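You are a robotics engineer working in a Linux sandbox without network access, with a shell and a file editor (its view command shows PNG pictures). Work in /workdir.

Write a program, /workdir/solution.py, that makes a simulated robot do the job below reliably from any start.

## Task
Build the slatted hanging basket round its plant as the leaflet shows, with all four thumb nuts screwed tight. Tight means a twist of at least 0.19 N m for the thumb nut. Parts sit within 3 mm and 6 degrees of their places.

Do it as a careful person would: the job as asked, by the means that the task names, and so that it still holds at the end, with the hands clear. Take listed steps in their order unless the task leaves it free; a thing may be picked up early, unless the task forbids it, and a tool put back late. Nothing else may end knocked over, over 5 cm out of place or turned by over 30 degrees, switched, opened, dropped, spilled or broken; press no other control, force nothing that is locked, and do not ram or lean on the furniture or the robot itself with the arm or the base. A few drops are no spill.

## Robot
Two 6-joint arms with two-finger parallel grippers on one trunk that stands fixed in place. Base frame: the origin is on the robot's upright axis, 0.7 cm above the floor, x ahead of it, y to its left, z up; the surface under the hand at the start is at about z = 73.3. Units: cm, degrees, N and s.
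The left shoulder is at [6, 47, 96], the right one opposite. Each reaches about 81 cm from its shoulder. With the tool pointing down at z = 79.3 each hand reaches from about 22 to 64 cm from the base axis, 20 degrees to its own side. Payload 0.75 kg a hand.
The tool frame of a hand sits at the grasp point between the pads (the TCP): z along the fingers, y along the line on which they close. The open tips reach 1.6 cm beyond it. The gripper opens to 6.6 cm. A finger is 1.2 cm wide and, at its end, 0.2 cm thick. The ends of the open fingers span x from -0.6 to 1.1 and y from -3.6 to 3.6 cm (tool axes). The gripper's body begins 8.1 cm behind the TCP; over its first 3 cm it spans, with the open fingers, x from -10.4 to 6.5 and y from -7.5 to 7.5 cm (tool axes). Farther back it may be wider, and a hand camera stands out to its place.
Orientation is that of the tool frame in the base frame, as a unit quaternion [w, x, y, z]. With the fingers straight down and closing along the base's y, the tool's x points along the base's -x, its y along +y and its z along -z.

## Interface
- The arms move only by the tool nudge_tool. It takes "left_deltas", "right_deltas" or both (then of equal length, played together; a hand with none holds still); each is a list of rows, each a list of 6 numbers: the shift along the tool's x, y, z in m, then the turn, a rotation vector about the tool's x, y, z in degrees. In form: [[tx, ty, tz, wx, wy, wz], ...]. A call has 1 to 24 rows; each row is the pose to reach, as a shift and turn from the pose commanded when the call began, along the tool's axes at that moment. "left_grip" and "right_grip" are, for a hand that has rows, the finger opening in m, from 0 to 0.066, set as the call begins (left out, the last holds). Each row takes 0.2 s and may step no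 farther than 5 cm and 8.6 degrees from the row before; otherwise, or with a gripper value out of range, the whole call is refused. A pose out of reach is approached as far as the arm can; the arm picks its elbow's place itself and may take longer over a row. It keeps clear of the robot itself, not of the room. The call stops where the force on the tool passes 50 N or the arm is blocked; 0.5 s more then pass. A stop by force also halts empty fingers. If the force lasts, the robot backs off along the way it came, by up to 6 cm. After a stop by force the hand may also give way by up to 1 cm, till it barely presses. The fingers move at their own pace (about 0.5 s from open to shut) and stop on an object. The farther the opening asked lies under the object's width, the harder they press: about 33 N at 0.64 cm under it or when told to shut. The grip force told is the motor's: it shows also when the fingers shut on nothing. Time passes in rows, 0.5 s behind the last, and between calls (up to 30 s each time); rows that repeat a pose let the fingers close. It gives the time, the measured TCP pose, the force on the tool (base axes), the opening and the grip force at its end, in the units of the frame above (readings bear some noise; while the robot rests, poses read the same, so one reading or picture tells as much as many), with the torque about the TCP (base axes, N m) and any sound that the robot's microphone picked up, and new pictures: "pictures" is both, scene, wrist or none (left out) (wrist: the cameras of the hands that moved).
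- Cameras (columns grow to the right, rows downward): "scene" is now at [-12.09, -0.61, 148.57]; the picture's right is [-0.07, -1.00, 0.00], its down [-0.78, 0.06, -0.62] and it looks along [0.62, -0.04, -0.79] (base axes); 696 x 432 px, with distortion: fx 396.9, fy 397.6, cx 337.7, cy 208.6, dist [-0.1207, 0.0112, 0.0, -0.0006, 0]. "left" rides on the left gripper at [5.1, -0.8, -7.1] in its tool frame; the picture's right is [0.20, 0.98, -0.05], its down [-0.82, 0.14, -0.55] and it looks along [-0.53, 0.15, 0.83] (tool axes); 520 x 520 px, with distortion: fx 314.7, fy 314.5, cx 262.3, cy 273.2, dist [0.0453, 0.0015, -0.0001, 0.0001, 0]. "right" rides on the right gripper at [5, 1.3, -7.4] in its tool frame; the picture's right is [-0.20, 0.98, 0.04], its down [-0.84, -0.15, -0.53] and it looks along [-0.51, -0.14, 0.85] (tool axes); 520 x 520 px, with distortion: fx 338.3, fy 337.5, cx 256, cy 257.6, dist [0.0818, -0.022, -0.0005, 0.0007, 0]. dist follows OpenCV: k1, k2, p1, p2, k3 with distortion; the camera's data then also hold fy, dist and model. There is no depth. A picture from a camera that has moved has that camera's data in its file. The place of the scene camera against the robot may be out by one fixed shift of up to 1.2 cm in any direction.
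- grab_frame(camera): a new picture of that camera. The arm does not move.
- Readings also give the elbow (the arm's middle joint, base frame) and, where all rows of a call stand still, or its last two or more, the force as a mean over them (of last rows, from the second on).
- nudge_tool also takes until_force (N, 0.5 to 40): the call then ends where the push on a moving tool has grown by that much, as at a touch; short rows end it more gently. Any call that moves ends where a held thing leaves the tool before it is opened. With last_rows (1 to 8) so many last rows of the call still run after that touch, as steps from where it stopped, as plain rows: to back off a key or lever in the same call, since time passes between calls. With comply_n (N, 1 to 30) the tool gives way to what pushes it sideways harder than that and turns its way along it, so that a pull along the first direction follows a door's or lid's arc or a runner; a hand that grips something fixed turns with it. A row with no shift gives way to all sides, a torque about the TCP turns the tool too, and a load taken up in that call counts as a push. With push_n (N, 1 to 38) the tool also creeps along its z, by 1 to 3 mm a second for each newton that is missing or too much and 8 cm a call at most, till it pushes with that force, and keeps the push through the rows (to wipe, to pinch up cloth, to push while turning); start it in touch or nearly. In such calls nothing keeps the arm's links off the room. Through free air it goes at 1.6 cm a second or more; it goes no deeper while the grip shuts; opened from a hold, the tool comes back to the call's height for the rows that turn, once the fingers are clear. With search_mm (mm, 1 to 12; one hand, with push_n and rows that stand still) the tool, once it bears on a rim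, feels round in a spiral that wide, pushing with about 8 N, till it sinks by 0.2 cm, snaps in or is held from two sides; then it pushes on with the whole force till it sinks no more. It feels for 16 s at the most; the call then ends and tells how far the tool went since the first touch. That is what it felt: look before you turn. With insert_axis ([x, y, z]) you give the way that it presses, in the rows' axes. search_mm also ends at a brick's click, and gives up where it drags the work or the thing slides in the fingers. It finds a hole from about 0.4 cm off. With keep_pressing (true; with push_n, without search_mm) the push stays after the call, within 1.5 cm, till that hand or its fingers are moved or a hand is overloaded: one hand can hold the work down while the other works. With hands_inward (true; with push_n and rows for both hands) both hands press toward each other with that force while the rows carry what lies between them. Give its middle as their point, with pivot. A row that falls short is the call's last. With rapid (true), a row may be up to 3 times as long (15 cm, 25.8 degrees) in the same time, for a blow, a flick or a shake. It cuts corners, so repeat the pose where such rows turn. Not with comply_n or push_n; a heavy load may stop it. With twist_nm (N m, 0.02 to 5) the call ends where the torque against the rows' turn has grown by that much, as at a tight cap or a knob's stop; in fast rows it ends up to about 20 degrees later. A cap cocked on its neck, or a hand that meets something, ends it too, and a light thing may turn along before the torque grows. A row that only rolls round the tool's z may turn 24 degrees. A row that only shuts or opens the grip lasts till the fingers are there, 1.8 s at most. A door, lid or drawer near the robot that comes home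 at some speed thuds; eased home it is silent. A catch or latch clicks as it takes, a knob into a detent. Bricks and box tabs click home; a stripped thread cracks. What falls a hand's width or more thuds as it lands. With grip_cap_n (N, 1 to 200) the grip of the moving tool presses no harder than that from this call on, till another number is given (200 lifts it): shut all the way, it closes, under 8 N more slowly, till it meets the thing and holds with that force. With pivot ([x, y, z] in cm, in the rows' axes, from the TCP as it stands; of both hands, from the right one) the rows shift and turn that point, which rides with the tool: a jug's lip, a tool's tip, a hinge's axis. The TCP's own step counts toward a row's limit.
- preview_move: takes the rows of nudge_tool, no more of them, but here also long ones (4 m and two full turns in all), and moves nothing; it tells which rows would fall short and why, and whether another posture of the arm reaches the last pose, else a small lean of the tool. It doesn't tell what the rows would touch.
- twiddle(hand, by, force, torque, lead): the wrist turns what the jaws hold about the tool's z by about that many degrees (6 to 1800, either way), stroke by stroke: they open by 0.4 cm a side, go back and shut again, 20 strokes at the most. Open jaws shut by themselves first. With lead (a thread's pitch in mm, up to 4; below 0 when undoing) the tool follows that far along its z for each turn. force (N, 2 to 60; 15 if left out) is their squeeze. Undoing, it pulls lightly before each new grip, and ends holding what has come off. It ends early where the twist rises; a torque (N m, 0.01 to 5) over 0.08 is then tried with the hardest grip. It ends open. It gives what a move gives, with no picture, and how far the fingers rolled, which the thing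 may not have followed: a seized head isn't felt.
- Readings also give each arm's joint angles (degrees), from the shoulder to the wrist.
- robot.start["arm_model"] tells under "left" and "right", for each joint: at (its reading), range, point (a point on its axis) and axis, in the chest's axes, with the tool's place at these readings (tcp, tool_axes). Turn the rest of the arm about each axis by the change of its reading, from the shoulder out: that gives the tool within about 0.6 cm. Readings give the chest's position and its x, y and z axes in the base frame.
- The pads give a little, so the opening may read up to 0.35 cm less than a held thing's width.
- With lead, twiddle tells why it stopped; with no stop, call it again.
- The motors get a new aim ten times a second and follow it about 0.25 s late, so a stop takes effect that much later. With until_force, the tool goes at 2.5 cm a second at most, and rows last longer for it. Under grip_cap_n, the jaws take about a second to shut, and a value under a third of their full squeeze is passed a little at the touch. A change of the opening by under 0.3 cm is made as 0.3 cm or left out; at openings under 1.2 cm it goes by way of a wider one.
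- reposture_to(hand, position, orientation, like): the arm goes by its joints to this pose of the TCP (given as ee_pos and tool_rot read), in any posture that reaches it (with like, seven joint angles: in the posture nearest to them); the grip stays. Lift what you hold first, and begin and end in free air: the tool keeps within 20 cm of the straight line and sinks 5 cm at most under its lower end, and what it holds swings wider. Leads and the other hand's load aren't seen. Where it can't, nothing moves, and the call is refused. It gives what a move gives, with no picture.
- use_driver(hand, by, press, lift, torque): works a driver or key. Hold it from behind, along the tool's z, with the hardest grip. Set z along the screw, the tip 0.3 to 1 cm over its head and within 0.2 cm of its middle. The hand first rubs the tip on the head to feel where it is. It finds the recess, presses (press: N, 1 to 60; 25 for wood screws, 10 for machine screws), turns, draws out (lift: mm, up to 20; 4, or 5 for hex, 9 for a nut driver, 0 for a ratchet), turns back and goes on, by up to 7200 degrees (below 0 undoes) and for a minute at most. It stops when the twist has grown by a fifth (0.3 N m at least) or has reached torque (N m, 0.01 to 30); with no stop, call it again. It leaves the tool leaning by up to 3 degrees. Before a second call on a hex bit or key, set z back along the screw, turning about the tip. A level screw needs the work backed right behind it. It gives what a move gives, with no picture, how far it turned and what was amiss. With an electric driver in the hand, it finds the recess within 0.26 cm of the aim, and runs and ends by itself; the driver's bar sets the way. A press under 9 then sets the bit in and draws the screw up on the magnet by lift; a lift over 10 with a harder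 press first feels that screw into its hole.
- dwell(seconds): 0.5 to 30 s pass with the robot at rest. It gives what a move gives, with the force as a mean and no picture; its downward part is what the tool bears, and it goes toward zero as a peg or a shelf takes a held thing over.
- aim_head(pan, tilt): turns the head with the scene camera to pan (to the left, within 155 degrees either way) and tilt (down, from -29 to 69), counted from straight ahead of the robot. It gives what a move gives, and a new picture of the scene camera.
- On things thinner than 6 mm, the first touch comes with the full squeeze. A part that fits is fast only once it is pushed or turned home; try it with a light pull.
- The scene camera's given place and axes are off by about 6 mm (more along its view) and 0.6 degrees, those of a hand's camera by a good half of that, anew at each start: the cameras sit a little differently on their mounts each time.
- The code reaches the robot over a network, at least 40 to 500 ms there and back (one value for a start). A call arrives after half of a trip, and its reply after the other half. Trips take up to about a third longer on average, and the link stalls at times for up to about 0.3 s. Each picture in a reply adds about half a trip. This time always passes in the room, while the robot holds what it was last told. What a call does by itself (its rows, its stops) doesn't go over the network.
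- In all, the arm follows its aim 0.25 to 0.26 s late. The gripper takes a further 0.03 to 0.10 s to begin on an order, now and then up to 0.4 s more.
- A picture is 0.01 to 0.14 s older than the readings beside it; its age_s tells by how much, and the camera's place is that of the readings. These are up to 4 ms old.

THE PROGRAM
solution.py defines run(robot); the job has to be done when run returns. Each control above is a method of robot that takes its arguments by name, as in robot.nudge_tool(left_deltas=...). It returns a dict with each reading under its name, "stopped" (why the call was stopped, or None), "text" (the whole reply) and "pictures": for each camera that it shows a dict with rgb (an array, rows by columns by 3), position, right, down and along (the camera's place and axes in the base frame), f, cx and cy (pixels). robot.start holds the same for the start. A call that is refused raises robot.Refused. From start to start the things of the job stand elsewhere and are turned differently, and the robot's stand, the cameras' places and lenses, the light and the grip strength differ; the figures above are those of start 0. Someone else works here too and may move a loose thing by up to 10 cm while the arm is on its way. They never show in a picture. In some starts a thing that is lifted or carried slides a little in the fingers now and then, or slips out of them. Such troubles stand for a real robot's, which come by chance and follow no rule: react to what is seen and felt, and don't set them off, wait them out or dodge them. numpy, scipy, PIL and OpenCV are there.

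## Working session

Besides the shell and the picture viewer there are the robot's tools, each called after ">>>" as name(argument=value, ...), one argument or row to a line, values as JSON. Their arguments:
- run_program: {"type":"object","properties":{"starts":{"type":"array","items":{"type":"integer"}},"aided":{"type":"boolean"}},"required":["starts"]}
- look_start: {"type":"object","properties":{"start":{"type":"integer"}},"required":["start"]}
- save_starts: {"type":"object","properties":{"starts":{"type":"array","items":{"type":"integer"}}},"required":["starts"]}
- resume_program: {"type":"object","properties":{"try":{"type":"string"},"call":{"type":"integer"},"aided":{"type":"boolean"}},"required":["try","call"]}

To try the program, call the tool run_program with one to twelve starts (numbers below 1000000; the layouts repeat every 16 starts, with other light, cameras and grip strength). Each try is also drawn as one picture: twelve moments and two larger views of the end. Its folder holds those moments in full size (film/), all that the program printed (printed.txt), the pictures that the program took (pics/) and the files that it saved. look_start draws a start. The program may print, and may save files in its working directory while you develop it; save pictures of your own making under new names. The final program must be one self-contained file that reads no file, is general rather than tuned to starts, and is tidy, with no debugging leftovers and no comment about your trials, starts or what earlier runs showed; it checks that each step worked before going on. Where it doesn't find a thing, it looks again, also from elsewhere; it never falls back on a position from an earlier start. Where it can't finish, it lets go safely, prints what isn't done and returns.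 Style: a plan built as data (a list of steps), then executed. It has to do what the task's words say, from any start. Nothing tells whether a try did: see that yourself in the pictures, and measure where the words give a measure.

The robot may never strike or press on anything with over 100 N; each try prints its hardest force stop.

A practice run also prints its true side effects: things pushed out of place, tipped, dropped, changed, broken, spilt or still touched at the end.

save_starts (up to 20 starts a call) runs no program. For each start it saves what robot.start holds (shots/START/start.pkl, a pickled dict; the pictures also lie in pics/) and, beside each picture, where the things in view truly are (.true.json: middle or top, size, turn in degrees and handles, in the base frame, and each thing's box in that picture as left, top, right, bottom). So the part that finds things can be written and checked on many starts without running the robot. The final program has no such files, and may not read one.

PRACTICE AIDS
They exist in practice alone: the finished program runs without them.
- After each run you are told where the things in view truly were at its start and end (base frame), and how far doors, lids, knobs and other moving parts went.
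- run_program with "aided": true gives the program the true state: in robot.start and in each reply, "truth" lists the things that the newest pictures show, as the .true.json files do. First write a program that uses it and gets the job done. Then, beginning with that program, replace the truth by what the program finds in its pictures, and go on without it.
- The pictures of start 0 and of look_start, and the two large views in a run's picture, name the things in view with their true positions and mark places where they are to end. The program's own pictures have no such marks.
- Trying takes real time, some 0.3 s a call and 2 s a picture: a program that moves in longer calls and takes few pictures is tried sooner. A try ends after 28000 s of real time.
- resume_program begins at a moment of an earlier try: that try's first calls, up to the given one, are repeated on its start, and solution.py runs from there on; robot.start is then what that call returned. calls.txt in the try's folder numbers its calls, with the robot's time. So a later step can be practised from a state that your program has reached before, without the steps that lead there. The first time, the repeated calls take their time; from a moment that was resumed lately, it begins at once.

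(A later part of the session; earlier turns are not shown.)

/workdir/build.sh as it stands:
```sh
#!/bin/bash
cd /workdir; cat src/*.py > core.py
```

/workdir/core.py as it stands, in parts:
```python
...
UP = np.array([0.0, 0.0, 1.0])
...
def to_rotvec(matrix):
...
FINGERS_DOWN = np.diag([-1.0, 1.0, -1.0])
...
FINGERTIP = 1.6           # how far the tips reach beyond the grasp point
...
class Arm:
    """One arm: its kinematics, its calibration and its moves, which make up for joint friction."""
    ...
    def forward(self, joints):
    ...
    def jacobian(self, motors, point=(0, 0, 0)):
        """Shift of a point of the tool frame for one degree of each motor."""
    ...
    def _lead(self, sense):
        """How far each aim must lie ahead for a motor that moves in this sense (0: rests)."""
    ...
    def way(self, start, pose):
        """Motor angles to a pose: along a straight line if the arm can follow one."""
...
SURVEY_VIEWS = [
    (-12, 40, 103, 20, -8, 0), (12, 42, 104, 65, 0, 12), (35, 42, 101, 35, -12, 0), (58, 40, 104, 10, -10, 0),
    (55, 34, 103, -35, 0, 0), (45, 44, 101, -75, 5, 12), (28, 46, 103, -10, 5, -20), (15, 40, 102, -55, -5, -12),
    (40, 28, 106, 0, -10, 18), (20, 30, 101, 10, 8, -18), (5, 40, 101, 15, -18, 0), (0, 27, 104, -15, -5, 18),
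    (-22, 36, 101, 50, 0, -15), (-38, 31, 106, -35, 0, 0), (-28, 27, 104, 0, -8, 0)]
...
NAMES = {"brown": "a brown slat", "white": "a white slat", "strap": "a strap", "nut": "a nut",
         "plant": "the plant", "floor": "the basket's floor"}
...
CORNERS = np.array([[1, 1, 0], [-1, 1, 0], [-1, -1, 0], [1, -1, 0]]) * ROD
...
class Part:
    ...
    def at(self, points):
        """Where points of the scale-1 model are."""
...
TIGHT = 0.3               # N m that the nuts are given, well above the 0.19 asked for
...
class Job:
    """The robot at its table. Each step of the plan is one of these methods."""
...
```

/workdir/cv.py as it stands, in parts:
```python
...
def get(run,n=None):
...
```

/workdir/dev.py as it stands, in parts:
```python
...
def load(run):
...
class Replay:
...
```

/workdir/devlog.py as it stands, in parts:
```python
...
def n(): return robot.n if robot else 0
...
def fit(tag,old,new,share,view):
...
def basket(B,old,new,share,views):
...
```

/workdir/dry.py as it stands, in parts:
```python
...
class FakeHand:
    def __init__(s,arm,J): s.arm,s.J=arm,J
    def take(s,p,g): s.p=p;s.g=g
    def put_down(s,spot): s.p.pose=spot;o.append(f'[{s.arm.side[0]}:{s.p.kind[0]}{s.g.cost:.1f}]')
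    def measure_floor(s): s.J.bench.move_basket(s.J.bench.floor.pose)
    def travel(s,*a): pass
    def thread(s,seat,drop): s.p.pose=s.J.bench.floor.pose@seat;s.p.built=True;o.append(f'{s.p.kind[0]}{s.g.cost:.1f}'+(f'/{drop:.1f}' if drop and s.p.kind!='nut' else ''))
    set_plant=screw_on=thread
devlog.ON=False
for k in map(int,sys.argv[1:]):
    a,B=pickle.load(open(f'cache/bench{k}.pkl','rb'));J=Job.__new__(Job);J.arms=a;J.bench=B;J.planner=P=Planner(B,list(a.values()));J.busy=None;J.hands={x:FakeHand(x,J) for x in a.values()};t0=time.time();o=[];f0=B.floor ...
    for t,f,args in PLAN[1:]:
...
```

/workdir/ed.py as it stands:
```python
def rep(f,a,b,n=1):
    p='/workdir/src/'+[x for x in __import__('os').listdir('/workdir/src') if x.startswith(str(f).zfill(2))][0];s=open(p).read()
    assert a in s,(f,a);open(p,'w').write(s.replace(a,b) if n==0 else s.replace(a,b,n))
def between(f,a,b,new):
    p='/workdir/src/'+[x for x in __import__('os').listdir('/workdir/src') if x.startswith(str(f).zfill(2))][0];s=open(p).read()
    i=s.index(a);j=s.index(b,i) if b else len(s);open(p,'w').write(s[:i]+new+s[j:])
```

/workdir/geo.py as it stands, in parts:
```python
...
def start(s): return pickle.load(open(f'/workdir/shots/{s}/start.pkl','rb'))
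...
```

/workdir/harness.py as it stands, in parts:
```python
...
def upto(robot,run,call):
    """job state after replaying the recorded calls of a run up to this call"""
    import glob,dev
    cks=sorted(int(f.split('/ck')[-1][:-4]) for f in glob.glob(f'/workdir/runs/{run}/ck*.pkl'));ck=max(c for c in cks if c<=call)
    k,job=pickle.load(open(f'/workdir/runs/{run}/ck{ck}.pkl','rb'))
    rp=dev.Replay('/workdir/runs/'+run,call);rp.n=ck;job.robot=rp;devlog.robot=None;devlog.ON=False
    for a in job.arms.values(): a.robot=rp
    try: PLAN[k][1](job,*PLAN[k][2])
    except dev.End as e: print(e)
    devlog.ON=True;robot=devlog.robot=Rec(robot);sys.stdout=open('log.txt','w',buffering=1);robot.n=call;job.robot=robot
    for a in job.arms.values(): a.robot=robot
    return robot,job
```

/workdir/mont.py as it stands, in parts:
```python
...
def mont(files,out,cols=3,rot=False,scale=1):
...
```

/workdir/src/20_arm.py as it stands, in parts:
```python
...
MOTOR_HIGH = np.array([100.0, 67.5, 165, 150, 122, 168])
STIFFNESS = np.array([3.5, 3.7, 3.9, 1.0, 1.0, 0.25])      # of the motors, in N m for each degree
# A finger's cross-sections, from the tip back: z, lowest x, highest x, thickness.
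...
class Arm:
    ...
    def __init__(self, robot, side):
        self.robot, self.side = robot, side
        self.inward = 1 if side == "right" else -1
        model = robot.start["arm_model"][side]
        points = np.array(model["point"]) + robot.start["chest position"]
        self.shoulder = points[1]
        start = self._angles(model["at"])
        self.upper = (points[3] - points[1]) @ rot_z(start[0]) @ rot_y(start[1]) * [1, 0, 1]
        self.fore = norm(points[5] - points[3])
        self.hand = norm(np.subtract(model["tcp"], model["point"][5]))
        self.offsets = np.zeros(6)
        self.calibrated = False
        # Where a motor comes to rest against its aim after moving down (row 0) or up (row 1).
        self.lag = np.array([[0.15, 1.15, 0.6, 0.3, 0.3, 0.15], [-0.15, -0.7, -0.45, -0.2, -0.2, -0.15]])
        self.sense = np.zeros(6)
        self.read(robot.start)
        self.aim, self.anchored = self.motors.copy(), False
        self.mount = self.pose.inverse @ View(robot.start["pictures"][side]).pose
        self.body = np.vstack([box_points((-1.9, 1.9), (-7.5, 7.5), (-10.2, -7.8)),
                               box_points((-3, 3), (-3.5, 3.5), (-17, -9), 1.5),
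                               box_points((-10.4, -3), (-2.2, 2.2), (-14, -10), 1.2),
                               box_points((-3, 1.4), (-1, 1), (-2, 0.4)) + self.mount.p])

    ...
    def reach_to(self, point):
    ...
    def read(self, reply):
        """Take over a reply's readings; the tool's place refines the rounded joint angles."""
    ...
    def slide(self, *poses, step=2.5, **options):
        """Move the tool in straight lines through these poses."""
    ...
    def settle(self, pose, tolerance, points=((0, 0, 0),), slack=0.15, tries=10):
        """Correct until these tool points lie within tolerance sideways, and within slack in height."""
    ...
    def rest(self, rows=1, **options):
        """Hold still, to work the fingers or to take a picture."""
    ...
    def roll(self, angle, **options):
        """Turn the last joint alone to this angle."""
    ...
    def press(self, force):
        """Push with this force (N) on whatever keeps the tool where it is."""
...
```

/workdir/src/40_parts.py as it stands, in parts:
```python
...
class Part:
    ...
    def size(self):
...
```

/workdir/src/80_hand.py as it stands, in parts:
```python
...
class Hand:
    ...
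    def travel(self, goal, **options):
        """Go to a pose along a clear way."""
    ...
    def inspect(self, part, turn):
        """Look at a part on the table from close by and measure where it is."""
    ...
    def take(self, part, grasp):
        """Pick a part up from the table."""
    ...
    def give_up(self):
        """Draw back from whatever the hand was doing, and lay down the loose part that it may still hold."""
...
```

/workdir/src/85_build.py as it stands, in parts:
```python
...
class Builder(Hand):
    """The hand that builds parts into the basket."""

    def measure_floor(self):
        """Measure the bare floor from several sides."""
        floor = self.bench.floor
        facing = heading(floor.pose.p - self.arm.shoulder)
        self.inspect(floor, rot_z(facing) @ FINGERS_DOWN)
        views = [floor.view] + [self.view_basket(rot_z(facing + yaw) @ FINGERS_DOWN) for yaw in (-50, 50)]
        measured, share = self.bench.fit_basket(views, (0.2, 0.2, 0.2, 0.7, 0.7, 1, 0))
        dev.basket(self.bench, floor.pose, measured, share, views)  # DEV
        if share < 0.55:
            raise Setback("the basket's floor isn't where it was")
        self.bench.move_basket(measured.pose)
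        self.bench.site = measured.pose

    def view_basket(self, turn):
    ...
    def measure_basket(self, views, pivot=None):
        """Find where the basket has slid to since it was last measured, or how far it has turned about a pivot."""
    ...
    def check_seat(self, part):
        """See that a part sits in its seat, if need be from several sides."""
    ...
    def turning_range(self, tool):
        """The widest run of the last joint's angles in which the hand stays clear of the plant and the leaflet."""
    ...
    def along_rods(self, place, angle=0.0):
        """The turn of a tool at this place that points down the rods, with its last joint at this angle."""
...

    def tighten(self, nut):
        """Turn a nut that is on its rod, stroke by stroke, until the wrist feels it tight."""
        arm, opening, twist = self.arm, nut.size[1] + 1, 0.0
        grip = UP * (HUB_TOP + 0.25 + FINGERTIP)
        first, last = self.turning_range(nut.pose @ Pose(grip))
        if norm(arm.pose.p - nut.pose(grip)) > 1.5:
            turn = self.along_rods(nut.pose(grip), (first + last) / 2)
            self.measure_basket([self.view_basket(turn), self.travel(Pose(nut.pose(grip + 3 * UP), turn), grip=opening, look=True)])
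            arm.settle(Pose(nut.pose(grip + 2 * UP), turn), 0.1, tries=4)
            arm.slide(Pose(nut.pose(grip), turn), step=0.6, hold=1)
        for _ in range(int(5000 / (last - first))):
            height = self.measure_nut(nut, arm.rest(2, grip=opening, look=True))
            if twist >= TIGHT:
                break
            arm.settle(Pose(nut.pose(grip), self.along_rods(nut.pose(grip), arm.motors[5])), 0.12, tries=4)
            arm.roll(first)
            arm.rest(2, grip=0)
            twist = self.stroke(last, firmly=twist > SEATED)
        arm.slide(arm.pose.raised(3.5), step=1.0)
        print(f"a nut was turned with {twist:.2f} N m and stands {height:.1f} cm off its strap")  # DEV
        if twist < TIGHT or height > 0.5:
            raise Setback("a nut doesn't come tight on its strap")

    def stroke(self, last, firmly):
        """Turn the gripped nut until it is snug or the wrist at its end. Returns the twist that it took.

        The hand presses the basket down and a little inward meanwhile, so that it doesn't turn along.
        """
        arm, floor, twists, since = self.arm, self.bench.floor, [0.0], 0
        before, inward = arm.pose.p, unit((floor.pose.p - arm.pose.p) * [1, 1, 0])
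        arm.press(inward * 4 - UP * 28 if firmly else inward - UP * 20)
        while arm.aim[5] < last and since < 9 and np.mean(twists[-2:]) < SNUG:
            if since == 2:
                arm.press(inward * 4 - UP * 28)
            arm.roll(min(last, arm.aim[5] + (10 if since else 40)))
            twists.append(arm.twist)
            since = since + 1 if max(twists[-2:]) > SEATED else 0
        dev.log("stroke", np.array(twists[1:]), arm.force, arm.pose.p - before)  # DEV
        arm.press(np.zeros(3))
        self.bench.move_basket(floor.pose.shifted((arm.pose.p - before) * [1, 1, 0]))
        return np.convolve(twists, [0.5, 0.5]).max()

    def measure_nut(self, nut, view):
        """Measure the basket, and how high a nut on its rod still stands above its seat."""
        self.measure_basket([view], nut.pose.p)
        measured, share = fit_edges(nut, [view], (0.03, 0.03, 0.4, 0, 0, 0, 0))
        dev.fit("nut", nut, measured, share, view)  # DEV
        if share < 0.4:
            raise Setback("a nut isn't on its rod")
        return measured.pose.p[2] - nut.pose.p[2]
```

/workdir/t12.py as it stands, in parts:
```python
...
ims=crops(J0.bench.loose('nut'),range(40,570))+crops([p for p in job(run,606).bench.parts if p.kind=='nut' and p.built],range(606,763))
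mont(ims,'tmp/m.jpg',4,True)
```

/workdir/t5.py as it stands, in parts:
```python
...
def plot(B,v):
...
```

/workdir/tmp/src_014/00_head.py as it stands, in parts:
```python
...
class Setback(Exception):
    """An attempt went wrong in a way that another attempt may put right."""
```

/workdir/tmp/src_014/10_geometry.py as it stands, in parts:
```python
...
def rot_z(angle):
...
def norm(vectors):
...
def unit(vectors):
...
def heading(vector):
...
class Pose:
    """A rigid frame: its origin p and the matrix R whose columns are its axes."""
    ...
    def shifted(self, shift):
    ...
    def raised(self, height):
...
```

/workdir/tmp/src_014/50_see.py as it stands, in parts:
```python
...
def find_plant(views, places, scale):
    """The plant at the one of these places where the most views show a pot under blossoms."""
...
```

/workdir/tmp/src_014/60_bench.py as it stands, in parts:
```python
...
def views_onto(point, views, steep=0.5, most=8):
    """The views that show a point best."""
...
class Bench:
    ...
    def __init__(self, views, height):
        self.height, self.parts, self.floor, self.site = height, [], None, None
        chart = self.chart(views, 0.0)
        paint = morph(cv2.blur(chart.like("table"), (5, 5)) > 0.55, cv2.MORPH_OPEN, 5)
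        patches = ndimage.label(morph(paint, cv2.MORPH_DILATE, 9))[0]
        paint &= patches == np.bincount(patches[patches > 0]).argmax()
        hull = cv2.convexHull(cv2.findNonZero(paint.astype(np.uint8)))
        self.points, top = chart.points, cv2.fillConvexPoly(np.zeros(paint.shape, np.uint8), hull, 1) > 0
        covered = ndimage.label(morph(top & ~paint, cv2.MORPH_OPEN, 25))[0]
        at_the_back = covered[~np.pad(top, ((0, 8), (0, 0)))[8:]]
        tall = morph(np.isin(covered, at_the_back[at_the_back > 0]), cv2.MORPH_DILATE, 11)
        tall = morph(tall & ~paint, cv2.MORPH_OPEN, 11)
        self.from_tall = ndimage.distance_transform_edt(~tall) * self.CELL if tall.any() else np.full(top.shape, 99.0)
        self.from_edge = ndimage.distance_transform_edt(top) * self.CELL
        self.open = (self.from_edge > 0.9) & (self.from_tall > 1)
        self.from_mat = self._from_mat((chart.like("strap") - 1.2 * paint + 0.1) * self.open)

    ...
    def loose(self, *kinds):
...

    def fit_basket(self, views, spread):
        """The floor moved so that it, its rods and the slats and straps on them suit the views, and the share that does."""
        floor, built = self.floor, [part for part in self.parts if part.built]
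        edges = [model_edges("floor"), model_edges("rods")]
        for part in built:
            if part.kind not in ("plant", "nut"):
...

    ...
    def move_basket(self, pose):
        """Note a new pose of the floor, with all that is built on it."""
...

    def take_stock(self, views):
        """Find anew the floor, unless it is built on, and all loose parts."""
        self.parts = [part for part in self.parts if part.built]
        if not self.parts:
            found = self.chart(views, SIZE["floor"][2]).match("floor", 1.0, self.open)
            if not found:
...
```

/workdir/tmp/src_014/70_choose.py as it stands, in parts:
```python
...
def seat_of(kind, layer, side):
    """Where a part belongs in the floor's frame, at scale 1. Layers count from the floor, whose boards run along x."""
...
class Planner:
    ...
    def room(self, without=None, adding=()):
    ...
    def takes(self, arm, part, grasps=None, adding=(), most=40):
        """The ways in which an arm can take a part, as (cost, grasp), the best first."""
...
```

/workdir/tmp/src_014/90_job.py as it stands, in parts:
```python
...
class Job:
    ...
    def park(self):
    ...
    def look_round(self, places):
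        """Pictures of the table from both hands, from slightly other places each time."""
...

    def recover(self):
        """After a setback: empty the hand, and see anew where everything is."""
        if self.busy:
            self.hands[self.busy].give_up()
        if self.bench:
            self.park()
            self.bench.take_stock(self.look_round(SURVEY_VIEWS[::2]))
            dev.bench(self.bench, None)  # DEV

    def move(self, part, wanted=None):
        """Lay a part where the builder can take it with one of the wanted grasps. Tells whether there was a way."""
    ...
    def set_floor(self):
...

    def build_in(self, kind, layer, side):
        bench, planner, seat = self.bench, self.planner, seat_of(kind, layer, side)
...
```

```bash
cd /workdir && python - <<'E'
from ed import *
between(85,"    def tighten(","    def measure_nut(",'''    def tighten(self, nut):
        """Turn a nut that is on its rod, stroke by stroke, until the wrist feels it tight. Returns the twist."""
        arm, opening, grip = self.arm, nut.size[1] + 1, UP * (HUB_TOP + 0.25 + FINGERTIP)
        first, last = self.turning_range(nut.pose @ Pose(grip))
        if norm(arm.pose.p - nut.pose(grip)) > 1.5:
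            turn = self.along_rods(nut.pose(grip), (first + last) / 2)
            self.measure_basket([self.view_basket(turn),
                                 self.travel(Pose(nut.pose(grip + 3 * UP), turn), grip=opening, look=True)])
            arm.settle(Pose(nut.pose(grip + 2 * UP), turn), 0.1, tries=4)
            arm.slide(Pose(nut.pose(grip), turn), step=0.6, hold=1)
        twist, weight = 0.0, 16.0
        for _ in range(int(5500 / (last - first))):
            height = self.measure_nut(nut, arm.rest(2, grip=opening, look=True))
            if twist >= TIGHT:
                break
            arm.settle(Pose(nut.pose(grip), self.along_rods(nut.pose(grip), arm.motors[5])), 0.12, tries=4)
            arm.roll(first)
            arm.rest(2, grip=0)
            twist, weight = self.stroke(last, twist, weight)
        arm.rest(2, grip=opening)
        arm.slide(arm.pose.raised(3.5), step=1.0)
        dev.log("TIGHT", twist, height)  # DEV
        if twist < TIGHT or height > 0.5:
            raise Setback("a nut doesn't come tight on its strap")
        return twist

    def stroke(self, last, twist, weight):
        """Turn the gripped nut on until it is snug or the wrist at its end.

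        Meanwhile the hand weighs on the basket, down and a little inward, so that it doesn't turn along.
        Returns the twist that was reached and the weight for the next stroke.
        """
        arm, floor, twists, slow = self.arm, self.bench.floor, [0.0], int(twist > SEATED)
        before, inward = arm.pose.p, unit((floor.pose.p - arm.pose.p) * [1, 1, 0])
        arm.press((0.06 * inward - UP) * weight)
        while arm.aim[5] < last and slow < 9 and np.mean(twists[-2:]) < SNUG:
            if slow == 1:
                arm.press((0.16 * inward - UP) * weight * 1.35)
            arm.roll(min(last, arm.aim[5] + (10 if slow else 40)))
            if arm.pose.p[2] < before[2] - 0.5:
                weight *= 0.7
                break
            twists.append(arm.twist)
            slow = slow + 1 if max(twists[-2:]) > SEATED else 0
        dev.log("stroke", np.array(twists[1:]), arm.force, arm.pose.p - before)  # DEV
        arm.press(np.zeros(3))
        self.bench.move_basket(floor.pose.shifted((arm.pose.p - before) * [1, 1, 0]))
        return np.convolve(twists, [0.5, 0.5]).max(), min(weight * 1.25, 24) if slow == 9 else weight

''')
rep(60,"    def fit_basket(",'''    def built_at(self, kind, seat):
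        """The part that has been put into a seat, if there is one."""
        return next((part for part in self.parts
                     if part.built and part.kind == kind and norm(part.pose.p - self.floor.at(seat.p)) < 0.5), None)

    def fit_basket(''')
rep(60,"    def take_stock(",'''    def find_basket(self, views):
        """See that the basket stands where it did; else look for it round its plant."""
        def fitted(pose):
            self.move_basket(pose)
            near = views_onto(pose(UP * 5), views, 0.35, 3)
            return self.fit_basket(near, (0.9, 0.9, 0.3, 0.6, 0.6, 4, 0)) if near else (replace(self.floor), 0.0)

        last = self.floor.pose
        fits = [fitted(last)]
        if fits[0][1] < 0.6:
            places = self.points[::3, ::3][norm(self.points[::3, ::3] - last.p) < 18]
            plant = find_plant(views, places + UP * self.floor.size[2], self.floor.scale)
            for turn in range(-90, 91, 10) if plant else ():
                fits.append(fitted(Pose([*plant.pose.p[:2], last.p[2]], rot_z(last.yaw + turn))))
        floor, share = max(fits, key=lambda fit: fit[1])
        dev.log("find basket", len(fits), share, floor.pose.p - last.p, floor.pose.yaw - last.yaw)  # DEV
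        moved = share > 0.45 and norm(floor.pose(CORNERS) - last(CORNERS)).max() > 0.9
        self.move_basket(floor.pose if moved else last)
        self.measured &= not moved

    def take_stock(''')
rep(60,'''        if not self.parts:
            found''','''        if self.parts:
            self.find_basket(views)
        else:
            self.measured = False
            found''')
rep(60,"self.height, self.parts, self.floor, self.site = height, [], None, None\n","self.height, self.parts, self.floor, self.site = height, [], None, None\n        self.measured = False       # whether the floor has been measured from close by where it now stands\n")
rep(60,'"""Find anew the floor, unless it is built on, and all loose parts."""','"""Find anew the floor, with what is built on it, and all loose parts."""')
rep(85,"        self.bench.site = measured.pose\n","        self.bench.site, self.bench.measured = measured.pose, True\n")
between(85,"    def measure_floor(","        dev.basket(",'''    def measure_floor(self):
        """Measure from several sides how the floor stands."""
        floor = self.bench.floor
        facing = heading(floor.pose.p - self.arm.shoulder)
        turns = [rot_z(facing + yaw) @ FINGERS_DOWN for yaw in (0, -50, 50)]
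        views = []
        if not any(part.built for part in self.bench.parts):
            self.inspect(floor, turns.pop(0))
            views.append(floor.view)
        views += [self.view_basket(turn) for turn in turns]
        measured, share = self.bench.fit_basket(views, (0.3, 0.3, 0.2, 0.7, 0.7, 1.2, 0))
''')
between(90,"    def build_in(",None,'''    def builder(self):
        """The builder's hand, once the floor is known to stand where it can work on it."""
        if not self.bench.measured:
            if any(part.built for part in self.bench.parts):
                self.hand(self.planner.builder).measure_floor()
            else:
                self.set_floor()
        return self.hand(self.planner.builder)

    def fetch(self, kind, seat):
        """Bring a part of this kind into the builder's hand. Returns its pose in the seat and where to let go."""
        bench, planner = self.bench, self.planner
        for _ in range(4):
            parts = sorted(bench.loose(kind), key=lambda part: planner.builder.reach_to(part.pose.p))
            if not parts:
                raise Setback(f"{NAMES[kind]} is missing")
            fittings = planner.fittings(bench.floor, kind, seat, planner.room(parts[0] if kind == "plant" else None))
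            ways = [(cost + fittings[grasp][0], part, grasp)
                    for part in parts for cost, grasp in planner.takes(planner.builder, part, fittings)]
            if ways:
                cost, part, grasp = min(ways, key=lambda way: way[0])
                _, pose, drop = fittings[grasp]
                dev.log("TAKE", kind, part.pose.p, cost, grasp.cost, "drop", drop)  # DEV
                self.builder().take(part, grasp)
                return bench.floor.pose.inverse @ pose, drop
            if not fittings or not any(self.move(part, list(fittings)) for part in parts):
                break
        raise Setback(f"no hand can bring {NAMES[kind]} to its seat")

    def build_in(self, kind, seat):
        hand = self.builder()
        if not self.bench.built_at(kind, seat):
            put_in = {"plant": hand.set_plant, "nut": hand.start_nut}.get(kind, hand.thread)
            put_in(*self.fetch(kind, seat))
        if kind != "nut":
            hand.check_seat(self.bench.built_at(kind, seat))

    def tighten(self, seat):
        twist = self.builder().tighten(self.bench.built_at("nut", seat))
        print(f"A nut is tight at {twist:.2f} N m.")

    def let_go(self):
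        """Empty the hand and take it away from the work."""
        if self.busy:
            self.hands[self.busy].give_up()
            self.park()

    def attempt(self, action, arguments):
        """Carry out a step, recovering after each setback. Returns what kept it from being done, if anything did."""
        trouble = None
        for _ in range(ATTEMPTS):
            try:
                if trouble:
                    self.recover()
                action(self, *arguments)
                return None
            except Exception as error:
                trouble = error
                print(f"Setback: {error}.")
                dev.trouble(error)  # DEV
        return trouble


ATTEMPTS = 5
LAYERS = ("brown", "brown", "white", "white", "brown", "brown", "strap")
NUT_SEATS = [seat_of("nut", len(LAYERS), corner) for corner in range(4)]

PLAN = [("look over the table", Job.survey, ()),
        ("stand the floor within reach", Job.set_floor, ()),
        ("stand the plant in its ring", Job.build_in, ("plant", seat_of("plant", 0, 0))),
        *[(f"thread {NAMES[kind]} of layer {layer + 1} on the rods", Job.build_in, (kind, seat_of(kind, layer, side)))
          for layer, kind in enumerate(LAYERS) for side in (-1, 1)],
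        *[step for number, seat in enumerate(NUT_SEATS, 1)
          for step in ((f"start nut {number} on its rod", Job.build_in, ("nut", seat)),
                       (f"screw nut {number} tight", Job.tighten, (seat,)))],
        ("take the hands away", Job.let_go, ())]


def run(robot):
    robot = dev.begin(robot)  # DEV
    job = Job(robot)
    for done, (title, action, arguments) in enumerate(PLAN):
        job, skip = dev.step(job, done, title)  # DEV
        if skip: continue  # DEV
        trouble = job.attempt(action, arguments)
        if trouble:
            job.attempt(Job.let_go, ())
            print(f"Could not {title}: {trouble}.")
            print("Not done: " + "; ".join(step[0] for step in PLAN[done:]) + ".")
            return
    print("The basket is built round its plant, with all four nuts tight.")
''')
between(90,"    def recover(","    def move(",'''    def recover(self):
        """After a setback: empty the hand, and see anew where everything is."""
        self.let_go()
        if self.bench:
            self.bench.take_stock(self.look_round(SURVEY_VIEWS[::2]))
            dev.bench(self.bench, None)  # DEV

''')
E
cat >> devlog.py <<'E'
RESUME=None;LAST=99;LOG=None
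def log(*a):
    if ON: print(f'[{n()}]',*[round(float(x),2) if isinstance(x,(float,np.floating)) else x for x in a],file=LOG)
def begin(r):
    global robot,LOG
    from dev import Rec
    robot=Rec(r);LOG=open('log.txt','w',buffering=1);return robot
def step(job,k,title):
    import pickle
    global RESUME
    if RESUME:
        first,old=pickle.load(open(f'/workdir/runs/{RESUME[0]}/ck{RESUME[1]}.pkl','rb'))
        if k<first: return job,True
        job=old;robot.n=RESUME[1];job.robot=robot;RESUME=None;job.bench.__dict__.setdefault('measured',True)
        for a in job.arms.values(): a.robot=robot;a.read(robot.start)
    if k>=LAST: return job,True
    log('=== STEP',k,title,'t',robot.last['clock'],'real',round(time.time()-T0))
    if k: pickle.dump((k,job),open(f'ck{robot.n}.pkl','wb'))
    return job,False
def trouble(e):
    import traceback
    log('!!! SETBACK',repr(e))
    if type(e).__name__!='Setback': traceback.print_exc(file=LOG)
E
./build.sh; cat > solution.py <<'E'
import sys; sys.path.insert(0,'/workdir')
import devlog,core
devlog.RESUME=('014_start22',582)
def run(robot): core.run(robot)
E
```

```text
(no output)
```

>>> resume_program(
  try="014_start22",
  call=582,
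)

```text
start 22: the program crashed; ended at 1169 s after 0 calls; force stops 0; side effects: none; picture: runs/020_start22/film.png
truly, at the start (base frame, cm): slatted basket floor middle [40.8, -17.4, 79.8], turned -61.0 degrees; potted calibrachoa middle [54.8, -24.5, 81.1], turned 48.0 degrees; brown slat middle [36.8, -3.2, 73.9], turned -158.0 degrees; brown slat middle [41.1, -58.3, 73.9], turned 178.0 degrees; brown slat middle [52.7, -13.0, 73.9], turned -87.0 degrees; brown slat middle [35.2, 16.3, 73.9], turned -20.0 degrees; white slat middle [29.1, 1.7, 73.9], turned -2.0 degrees; white slat middle [60.4, -47.0, 73.9], turned -155.0 degrees; white slat middle [25.1, -57.3, 73.9], turned -95.0 degrees; white slat middle [26.9, -16.5, 73.9], turned -88.0 degrees; brown slat middle [29.5, -33.0, 73.9], turned 29.0 degrees; brown slat middle [30.5, -45.1, 73.9], turned -3.0 degrees; brown slat middle [38.7, 7.5, 73.9], turned 168.0 degrees; brown slat middle [50.8, 20.7, 73.9], turned 33.0 degrees; hanger strap middle [57.8, 3.8, 75.4], turned -88.0 degrees; hanger strap middle [53.4, -37.4, 75.4], turned 136.0 degrees
truly, at the end (base frame, cm): slatted basket floor middle [40.8, -17.6, 79.8], turned -60.0 degrees; potted calibrachoa middle [40.8, -17.6, 83.8], turned -42.0 degrees; brown slat middle [35.9, -20.5, 76.5], turned 120.0 degrees; brown slat middle [45.7, -14.8, 82.5], turned 120.0 degrees; brown slat middle [45.8, -14.8, 76.5], turned -60.0 degrees; brown slat middle [43.6, -22.5, 84.0], turned -150.0 degrees; white slat middle [38.0, -12.8, 81.0], turned 30.0 degrees; white slat middle [45.7, -14.8, 79.5], turned -60.0 degrees; white slat middle [36.0, -20.5, 79.5], turned -60.0 degrees; white slat middle [43.6, -22.5,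 81.0], turned -150.0 degrees; brown slat middle [38.0, -12.8, 78.0], turned 30.0 degrees; brown slat middle [43.7, -22.5, 78.0], turned -150.0 degrees; brown slat middle [35.9, -20.4, 82.5], turned -60.0 degrees; brown slat middle [38.0, -12.8, 84.0], turned 30.0 degrees; hanger strap middle [38.0, -12.7, 87.0], turned 30.0 degrees; hanger strap middle [43.6, -22.5, 87.0], turned 30.0 degrees
Traceback (most recent call last):
  File "solution.py", line 4, in run
    def run(robot): core.run(robot)
                    ~~~~~~~~^^^^^^^
  File "/workdir/core.py", line 1864, in run
    job = Job(robot)
  File "/workdir/core.py", line 1718, in __init__
    self.arms = {side: Arm(robot, side) for side in ("left", "right")}
                       ~~~^^^^^^^^^^^^^
  File "/workdir/core.py", line 244, in __init__
    self.mount = self.pose.inverse @ View(robot.start["pictures"][side]).pose
                                          ~~~~~~~~~~~~~~~~~~~~~~~^^^^^^
KeyError: 'left'
```

```bash
cd /workdir && grep "stroke\|TIGHT\|pressed\|SETB\|Error" runs/020_start22/log.txt | cut -c1-200 | sed 's/  */ /g; s/0\././g'; grep " nut nut" runs/020_start22/log.txt | sed 's/[][]/ /g' | awk '{printf "%s/%s ",$5,$8}'
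```

```text
(no output)
```

```bash
cd /workdir && python - <<'E'
s=open('devlog.py').read()
s=s.replace("robot=Rec(r);LOG=open('log.txt','w',buffering=1);return robot","robot=Rec(r);LOG=open('log.txt','w',buffering=1)\n    if RESUME: robot.start=__import__('pickle').load(open('/workdir/shots/0/start.pkl','rb'))\n    return robot").replace("a.read(robot.start)","a.read(robot.last)")
open('devlog.py','w').write(s)
E
cat > nl.sh <<'E'
grep "stroke\|TIGHT\|pressed\|SETB\|Error" runs/$1/log.txt | cut -c1-200 | sed 's/  */ /g; s/\b0\././g'; grep " nut nut" runs/$1/log.txt | sed 's/[][]/ /g' | awk '{printf "%s/%s ",$5,$8}'
E
```

```text
(no output)
```

>>> resume_program(
  try="014_start22",
  call=582,
)

```text
start 22: the program ran to its end; ended at 1952 s after 491 calls; force stops 0; side effects: none; picture: runs/021_start22/film.png
truly, at the start (base frame, cm): slatted basket floor middle [40.8, -17.4, 79.8], turned -61.0 degrees; potted calibrachoa middle [54.8, -24.5, 81.1], turned 48.0 degrees; brown slat middle [36.8, -3.2, 73.9], turned -158.0 degrees; brown slat middle [41.1, -58.3, 73.9], turned 178.0 degrees; brown slat middle [52.7, -13.0, 73.9], turned -87.0 degrees; brown slat middle [35.2, 16.3, 73.9], turned -20.0 degrees; white slat middle [29.1, 1.7, 73.9], turned -2.0 degrees; white slat middle [60.4, -47.0, 73.9], turned -155.0 degrees; white slat middle [25.1, -57.3, 73.9], turned -95.0 degrees; white slat middle [26.9, -16.5, 73.9], turned -88.0 degrees; brown slat middle [29.5, -33.0, 73.9], turned 29.0 degrees; brown slat middle [30.5, -45.1, 73.9], turned -3.0 degrees; brown slat middle [38.7, 7.5, 73.9], turned 168.0 degrees; brown slat middle [50.8, 20.7, 73.9], turned 33.0 degrees; hanger strap middle [57.8, 3.8, 75.4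], turned -88.0 degrees; hanger strap middle [53.4, -37.4, 75.4], turned 136.0 degrees
truly, at the end (base frame, cm): slatted basket floor middle [38.7, -19.8, 79.8], turned -68.0 degrees; potted calibrachoa middle [38.7, -19.9, 83.8], turned -51.0 degrees; brown slat middle [33.4, -22.0, 76.5], turned 112.0 degrees; brown slat middle [43.9, -17.7, 82.5], turned 111.0 degrees; brown slat middle [44.0, -17.8, 76.5], turned -68.0 degrees; brown slat middle [40.8, -25.0, 84.1], turned -158.0 degrees; white slat middle [36.6, -14.6, 81.0], turned 22.0 degrees; white slat middle [44.0, -17.7, 79.5], turned -68.0 degrees; white slat middle [33.4, -21.9, 79.5], turned -68.0 degrees; white slat middle [40.7, -25.1, 81.0], turned -158.0 degrees; brown slat middle [36.6, -14.6, 78.0], turned 22.0 degrees; brown slat middle [40.8, -25.1, 78.0], turned -158.0 degrees; brown slat middle [33.4, -21.9, 82.5], turned -68.0 degrees; brown slat middle [36.6, -14.6, 84.1], turned 21.0 degrees; hanger strap middle [36.6, -14.5, 87.1], turned 22.0 degrees; hanger strap middle [40.7, -25.0, 87.1], turned 22.0 degrees
A nut is tight at 0.40 N m.
Setback: a nut doesn't look as expected.
A nut is tight at 0.33 N m.
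A nut is tight at 0.35 N m.
A nut is tight at 0.37 N m.
The basket is built round its plant, with all four nuts tight.
```

```bash
cd /workdir && bash nl.sh 021_start22
```

```text
[597] pressed [ .01 .01 -.54] [-.8 -.4 1.4] -160 160
[615] stroke [ . .04 . .04 .04 . -. .05] [ 3.5 5.1 11.3] [-.19 -.04 -.14]
[630] stroke [-. .02 .04 .02 .02 .06 .04 .06 .03] [ 4.9 4.4 14.9] [-.05 -.04 -.12]
[646] stroke [ .01 .02 . .06 .04 .02 .01 -. .03] [ 4.1 5.5 13. ] [-.05 -.01 -.09]
[660] stroke [ .04 .08 .04 .02 .03 -. .05 . .06] [ 4.6 5.2 11.8] [-.07 -.05 -.13]
[677] stroke [-.01 .01 .04 .03 .02 .04 .06 .09] [ 4.2 4.7 11.5] [-.13 -.03 -.11]
[685] stroke [.36 .43] [ 3.7 5.2 18.7] [-.01 -.12 -.04]
[689] TIGHT .4 -.05
[692] !!! SETBACK Setback("a nut doesn't look as expected")
[722] pressed [ .01 .08 -.73] [-.4 -2.6 5.8] -160 160
[739] stroke [.03 . .02 .04 .05 .02 .02 .03 .04] [ 1.6 4.3 18.8] [-.03 -.04 -.11]
[757] stroke [ .01 .04 .02 .07 .05 .04 -.01 -.01 .01] [ .3 1.3 12.4] [-.16 .01 -.12]
[773] stroke [-. .03 .04 .02 . .02 . .03 .02] [ 2.5 2.4 12.5] [-.13 -.04 -.11]
[787] stroke [.01 .07 .07 .07 .07 .03 .03 .04 .07] [-.2 1.7 11.3] [-.2 . -.15]
[803] stroke [ .03 .03 .05 .02 .02 -. .07 .11] [-2. -2.6 13.4] [-.09 -.21 -.12]
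[812] stroke [.3 .35] [-2.6 -.1 20.8] [ .07 -.21 -.01]
[816] TIGHT .33 -.02
[855] pressed [-.06 -.02 -.66] [.8 .1 1.1] -160 160
[872] stroke [.03 .04 .04 .01 .02 .02 .04 .01] [ 3.9 1.5 12.8] [-.18 -.04 -.09]
[885] stroke [.03 .03 .02 .05 .02 .04 .02 .02] [ 4.3 1.3 14.7] [-.13 -.11 -.11]
[901] stroke [-. .02 .05 . -.02 .05 .04 -.02 .07] [.8 1.7 6.1] [-.18 . -.12]
[915] stroke [-.01 -.01 -. .06 .04 .03 .03 .03] [-2.2 -3.5 16.9] [-.09 -.11 -.1 ]
[929] stroke [ .02 .01 .03 .06 -. .04 -.01 .07 .08] [-.8 -2.5 8.6] [-.1 -.1 -.12]
[939] stroke [.29 .42] [ 2.3 -.5 20.9] [-. .03 -.02]
[943] TIGHT .35 -.18
[978] pressed [ . -.09 -.65] [-.5 -.6 7.6] -160 160
[995] stroke [ .04 .03 .05 .01 .06 -.01 .06 .03] [ 1.1 .6 18.5] [-.11 -.34 -.1 ]
[1009] stroke [ . . .04 -. .01 .01 -.01 .05] [ 6.3 2.4 12.5] [-.08 -.03 -.11]
[1024] stroke [.03 .04 .02 .02 .04 .03 .06 .06] [ 5.1 2.2 12.9] [-.04 -.03 -.11]
[1038] stroke [-.01 . .03 -.02 .06 .05 -.02 .02 .02] [ .2 -.6 15.1] [-.06 .01 -.09]
[1055] stroke [-.02 .03 .03 .07 .05 .03 .05 .04 .02] [ 1.7 .1 12.8] [-.13 -. -.12]
[1064] stroke [.33 .41] [ 9. 1.7 21.2] [ . -.02 -.01]
[1068] TIGHT .37 -.13
0.87/0.37 0.85/0.28 0.81/0.19 0.82/0.15 0.9/0.01 0.92/-0.04 0.92/-0.05 0.85/0.36 0.83/0.41 0.82/0.33 0.78/0.26 0.81/0.19 0.72/-0.03 0.81/-0.02 0.87/0.45 0.8/0.31 0.85/0.22 0.84/0.17 0.82/0.11 0.84/0.04 0.81/-0.18 0.83/0.34 0.84/0.26 0.78/0.16 0.86/0.1 0.89/0.02 0.83/-0.06 0.87/-0.13 
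```

```bash
cd /workdir && cat > ks.py <<'E'
import sys,pickle,core,devlog,glob
from core import *
devlog.ON=False;import dev
run='021_start22';D=[];old=Arm.roll
def roll(s,*a,**k):
    v=old(s,*a,**k)
    P=s.forward(s.motors);J=np.array([np.r_[(s.forward(s.motors+d).p-P.p)/100,np.radians(to_rotvec(s.forward(s.motors+d).R@P.R.T))] for d in np.eye(6)*.01])/np.radians(.01)
    R=rot_z(heading(P.p-s.shoulder))
    D.append(np.r_[s.gap,s.aim-s.motors,J@np.r_[s.force,s.torque],s.force@R,s._lead(np.zeros(6)),s.jacobian(s.motors+s.offsets).T@UP*-16*.573]);return v
Arm.roll=roll
for f in glob.glob(f'runs/{run}/ck*.pkl'):
    k,job=pickle.load(open(f,'rb'));rp=dev.Replay('runs/'+run);rp.n=int(f.split('ck')[-1][:-4])-582;job.robot=rp
    if PLAN[k][1] is not Job.tighten: continue
    for a in job.arms.values(): a.robot=rp
    try: PLAN[k][1](job,*PLAN[k][2])
    except BaseException as e: print(repr(e)[:80])
D=np.array(D)
for m in (D[:,0]>3,D[:,0]<3):
    d=D[m].mean(0);print(m.sum(),'dq',d[1:7],'tau',d[7:13],'F',d[13:16],'\n   lead',d[16:22],'want',d[22:])
print(job.planner.builder.offsets)
E
python ks.py
```

```text
A nut is tight at 0.35 N m.
A nut is tight at 0.37 N m.
A nut is tight at 0.40 N m.
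A nut is tight at 0.33 N m.
24 dq [ 0.14 -1.44 -0.15 -0.02 -0.16 -0.56] tau [-0.03  0.07 -0.41 -0.03 -0.41 -0.02] F [ 1.54 -0.13 -0.71] 
   lead [ 0.16 -1.27 -0.17 -0.08 -0.19  0.2 ] want [ 0.    7.08  4.26  0.   -0.01  0.  ]
179 dq [ 0.14  0.76  0.65 -0.05 -0.03  0.96] tau [-0.   -6.74 -4.82 -0.07 -0.63 -0.02] F [ 2.9  -0.07 14.41] 
   lead [ 0.16 -1.26 -0.17 -0.08 -0.18  0.2 ] want [ 0.    7.08  4.25  0.   -0.01  0.  ]
[-0.3   0.02  0.37  1.04 -1.26 -1.63]
```

```bash
cd /workdir && python - <<'E'
from ed import *
rep(20,"[3.5, 3.7, 3.9, 1.0","[3.5, 3.5, 4.2, 1.0")
s=open('dry.py').read()
s=s.replace("def measure_floor(s): s.J.bench.move_basket(s.J.bench.floor.pose)","def measure_floor(s): s.J.bench.measured=True\n    def check_seat(s,p): pass\n    def give_up(s): pass\n    def tighten(s,n):\n        b=Builder(s.arm,s.J.planner);o.append(str(np.ptp(b.turning_range(n.pose.raised(2.3)))));return .3").replace("screw_on","start_nut").replace("devlog.ON=False","devlog.ON=False;import core;core.print=lambda *a:0")
open('dry.py','w').write(s)
E
./build.sh; cat cv.py; time python t5.py | grep -v '^  '; (python dry.py 0 2 4 9 > tmp/a.txt & python dry.py 11 13 > tmp/b.txt; wait; cat tmp/a.txt tmp/b.txt)
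```

```text
"""cached calibrated views of recorded runs"""
from core import *; import dev, devlog, pickle, os, sys, glob
RUNS={0:'007_start0',1:'007_start1',2:'008_start18',3:'008_start19',4:'008_start20',5:'007_start5',6:'008_start22',7:'008_start23',8:'008_start8',9:'008_start9',10:'008_start26',11:'008_start11',12:'008_start28',13:'008_start13',14:'008_start30'}
def get(run,n=None):
    run=RUNS.get(run,run)
    rp=dev.Replay('/workdir/runs/'+run);arms={s:Arm(rp,s) for s in('left','right')};views=[];scene=[]
    for i,(nm,k,o) in enumerate(rp.L):
        for c in o['pictures']:
            if c!='scene':
                if i: arms[c].read(o);views.append(View(dev.withrgb(o)['pictures'][c],arms[c]));views[-1].call=i
            else: scene.append(View(dev.withrgb(o)['pictures'][c]));scene[-1].call=i
    n=n or (24 if run.startswith('007') else 28)
    f=f'/workdir/cache/{run}.pkl'
    if not os.path.exists(f):
        z=calibrate(arms,views[:n]);pickle.dump((z,{s:(a.offsets,a.mount.p,a.mount.R) for s,a in arms.items()}),open(f,'wb'))
    z,c=pickle.load(open(f,'rb'))
    for s,a in arms.items(): a.offsets,a.mount,a.calibrated=c[s][0],Pose(*c[s][1:]),True
    for v in views: v.attach(arms[v.side])
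    for s,a in arms.items(): a.balance=balance_of([v for v in views[:n] if v.side==s],z)
    return arms,z,views[:n],views[n:],scene,rp.start.get('truth')
if __name__=='__main__':
    for k in list(RUNS)[int(sys.argv[1])::2]:
        a,z,v,e,sc,T=get(k);print(k,round(z,2),min(x['foot_top_z'][0] for x in T[2:]),len(e),len(sc),T[2]['size'],T[0]['size'])
0 1.005 f0.2 p0.7 b0.1 b0.3 b0.2 b0.2 b0.2 b0.3 b0.2 b0.2 w0.3 w0.3 w0.3 w0.1 s0.1 s0.2 n n n n 7s
1 1.001 f0.1 p0.2 b0.0 b0.1 b0.1 b0.1 b0.1 b0.0 b0.1 b0.0 w0.0 w0.0 w0.1 w0.1 s0.0 s0.1 n n n n 7s
2 1.003 f0.7 p0.5 b0.8 b0.9 b0.9 b0.5 b0.7 b0.4 b0.9 b0.4 w0.8 w0.6 w0.4 w0.3 s0.8 s0.5 n n n n 7s
3 0.995 f0.6 p0.8 b1.1 b0.7 b0.8 b0.9 b1.0 b0.5 b0.8 b0.8 w0.6 w0.7 w0.5 w0.5 s1.0 s0.7 n n n n 7s
4 1.0 f0.3 p1.6 b0.4 b0.2 b0.4 b0.4 b0.4 b0.4 b0.4 b0.4 w0.4 w0.4 w0.4 w0.4 s0.3 s0.3 n n n n 7s
5 1.0 f0.3 p0.3 b0.1 b0.2 b0.2 b0.2 b0.2 b0.3 b0.4 b0.3 w0.1 w0.2 w0.3 w0.4 s0.1 s0.3 n n n n 7s
6 0.998 f0.2 p0.2 b0.1 b0.2 b0.2 b0.1 b0.2 b0.2 b0.3 b0.1 w0.3 w0.2 w0.2 w0.2 s0.1 s0.3 n n n n 7s
7 1.002 f0.4 p0.5 b0.4 b0.3 b0.5 b0.6 b0.5 b0.4 b0.6 b0.6 w0.3 w0.3 w0.3 w0.6 s0.3 s0.5 n n n n 7s
8 0.998 f0.2 p0.2 b0.2 b0.2 b0.2 b0.2 b0.2 b0.3 b0.3 b0.4 w0.4 w0.2 w0.4 w0.3 s0.4 s0.3 n n n n 8s
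9 1.002 f0.0 p0.1 b0.1 b0.0 b0.3 b0.1 b0.1 b0.2 b0.1 b0.1 w0.2 w0.2 w0.1 w0.1 s0.2 s0.1 n n n n 7s
10 0.999 f0.2 p0.3 b0.2 b0.3 b0.3 b0.1 b0.3 b0.1 b0.4 b0.3 w0.1 w0.3 w0.2 w0.4 s0.2 s0.4 n n n n 7s
11 0.999 f0.9 p1.2 b0.7 b0.9 b1.1 b0.7 b1.1 b1.1 b0.6 b1.0 w0.6 w1.2 w1.0 w0.8 s1.0 s1.2 n n n n 8s
12 0.999 f0.8 p0.5 b1.0 b1.2 b1.0 b1.1 b0.6 b0.6 b0.9 b0.8 w0.7 w0.9 w1.4 w1.2 s1.3 s0.7 n n n n 7s
13 1.001 f0.2 p0.2 b0.2 b0.1 b0.1 b0.2 b0.1 b0.3 b0.2 b0.2 w0.1 w0.2 w0.0 w0.0 s0.2 s0.1 n n n n 7s
14 0.999 f0.1 p0.3 b0.2 b0.2 b0.3 b0.3 b0.2 b0.3 b0.3 b0.2 w0.2 w0.2 w0.2 w0.3 s0.2 s0.2 n n n n 7s
0 left 56->46 by 10 mat -5 [l:p1.4] [l:b-0.3] [l:f0.0] p1.4 b0.5/0.7 b0.5/0.7 [l:b-0.3] b0.3/0.7 [r:b-0.3] b0.0/1.4 w0.0/0.7 w0.3/0.7 w0.0/0.7 [l:w0.0] w0.0/0.7 [r:b-0.3] b0.0/0.7 [r:b0.0] b0.0/0.7 [r:b-0.3] b-0.3/2.1 [r:b-0.3] b-0.3/2.1 s0.3 <<no hand can bring a strap to its seat [[65.0, 8.0]]>> n0.0 320 [l:n0.7] n0.0 320 [l:n0.4] n0.0 320 [l:n0.7] n0.0 320 6s
2 left 68->68 by 0 mat 0 <<there is no place within reach to build the basket [[32.0, -9.0], [40.0, -35.0]]>> 40s
4 right 35->35 by 0 mat -9 <<no hand can bring the plant to its seat [[24.0, -39.0]]>> b0.5/0.7 b0.5/0.7 b-0.3/1.4 b0.0/2.1 w-0.3/0.7 w-0.3/0.7 w-0.3/0.7 w2.0 b-0.3/0.7 b-0.3/0.7 b0.0/0.7 [r:b1.2] b-0.3/0.7 s0.0 [r:s4.0] s0.0 n0.0 320 n0.0 320 n0.0 320 [l:n0.0] n0.0 320 3s
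11 right 55->41 by 32 mat 19 [r:b-0.3] [r:w-0.3] [r:f0.0] p1.4 b0.5/0.7 b-0.3/3.5 b0.5/0.7 b0.5/0.7 w0.0/0.7 w-0.3/0.7 w0.3/0.7 [l:w-0.3] w0.0/0.7 b-0.3/0.7 [l:b-0.3] b0.0/0.7 [l:b-0.3] b-0.3/0.7 [l:b1.2] b-0.3/0.7 s0.3 <<no hand can bring a strap to its seat [[66.0, -6.0]]>> n0.0 320 [r:n1.1] n0.0 320 [l:n0.0] n0.0 320 [l:n0.0] n0.0 320 5s
real	3m7.335s
user	3m55.002s
sys	0m1.518s
Traceback (most recent call last):
  File "/workdir/dry.py", line 18, in <module>
    try: f(J,*args)
         ~^^^^^^^^^
  File "/workdir/core.py", line 1822, in tighten
    twist = self.builder().tighten(self.bench.built_at("nut", seat))
  File "/workdir/dry.py", line 10, in tighten
    b=Builder(s.arm,s.J.planner);o.append(str(np.ptp(b.turning_range(n.pose.raised(2.3)))));return .3
                                                                     ^^^^^^
AttributeError: 'NoneType' object has no attribute 'pose'
Traceback (most recent call last):
  File "/workdir/dry.py", line 18, in <module>
    try: f(J,*args)
         ~^^^^^^^^^
  File "/workdir/core.py", line 1822, in tighten
    twist = self.builder().tighten(self.bench.built_at("nut", seat))
  File "/workdir/dry.py", line 10, in tighten
    b=Builder(s.arm,s.J.planner);o.append(str(np.ptp(b.turning_range(n.pose.raised(2.3)))));return .3
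                                                                     ^^^^^^
AttributeError: 'NoneType' object has no attribute 'pose'
```

```bash
cd /workdir && sed -i 's/    def tighten(s,n):/    def tighten(s,n):\n        if n is None: return 0/' dry.py && cat > t13.py <<'E'
from cv import *; from t5 import plot; from mont import mont
ims=[]
for k in (0,9,11,13,2,4):
    a,z,v,e,sc,T=get(k);_,B=pickle.load(open(f'cache/bench{k}.pkl','rb'))
    im=plot(B,v);ims.append(im[20:250,130:470]);cv2.putText(ims[-1:][0].copy(),str(k),(5,20),0,.7,(0,0,255),2)
mont(ims,'tmp/m.jpg',3,scale=1.25)
A=a['left'];print(A.upper,A.fore,A.hand,A.shoulder,A.mount.p)
print(pickle.load(open('shots/0/start.pkl','rb'))['arm_model']['left']['range'])
E
python t13.py
```

```text
[ 5.95  0.   30.01] 29.994096085729936 19.9829627432971 [ 5.98 47.   96.  ] [ 5.07 -1.55 -7.44]
[[-175.0, 175.0], [-104.0, 70.0], [0.0, 0.0], [2.0, 178.0], [-175.0, 175.0], [-105.0, 126.0], [-175.0, 175.0]]
```

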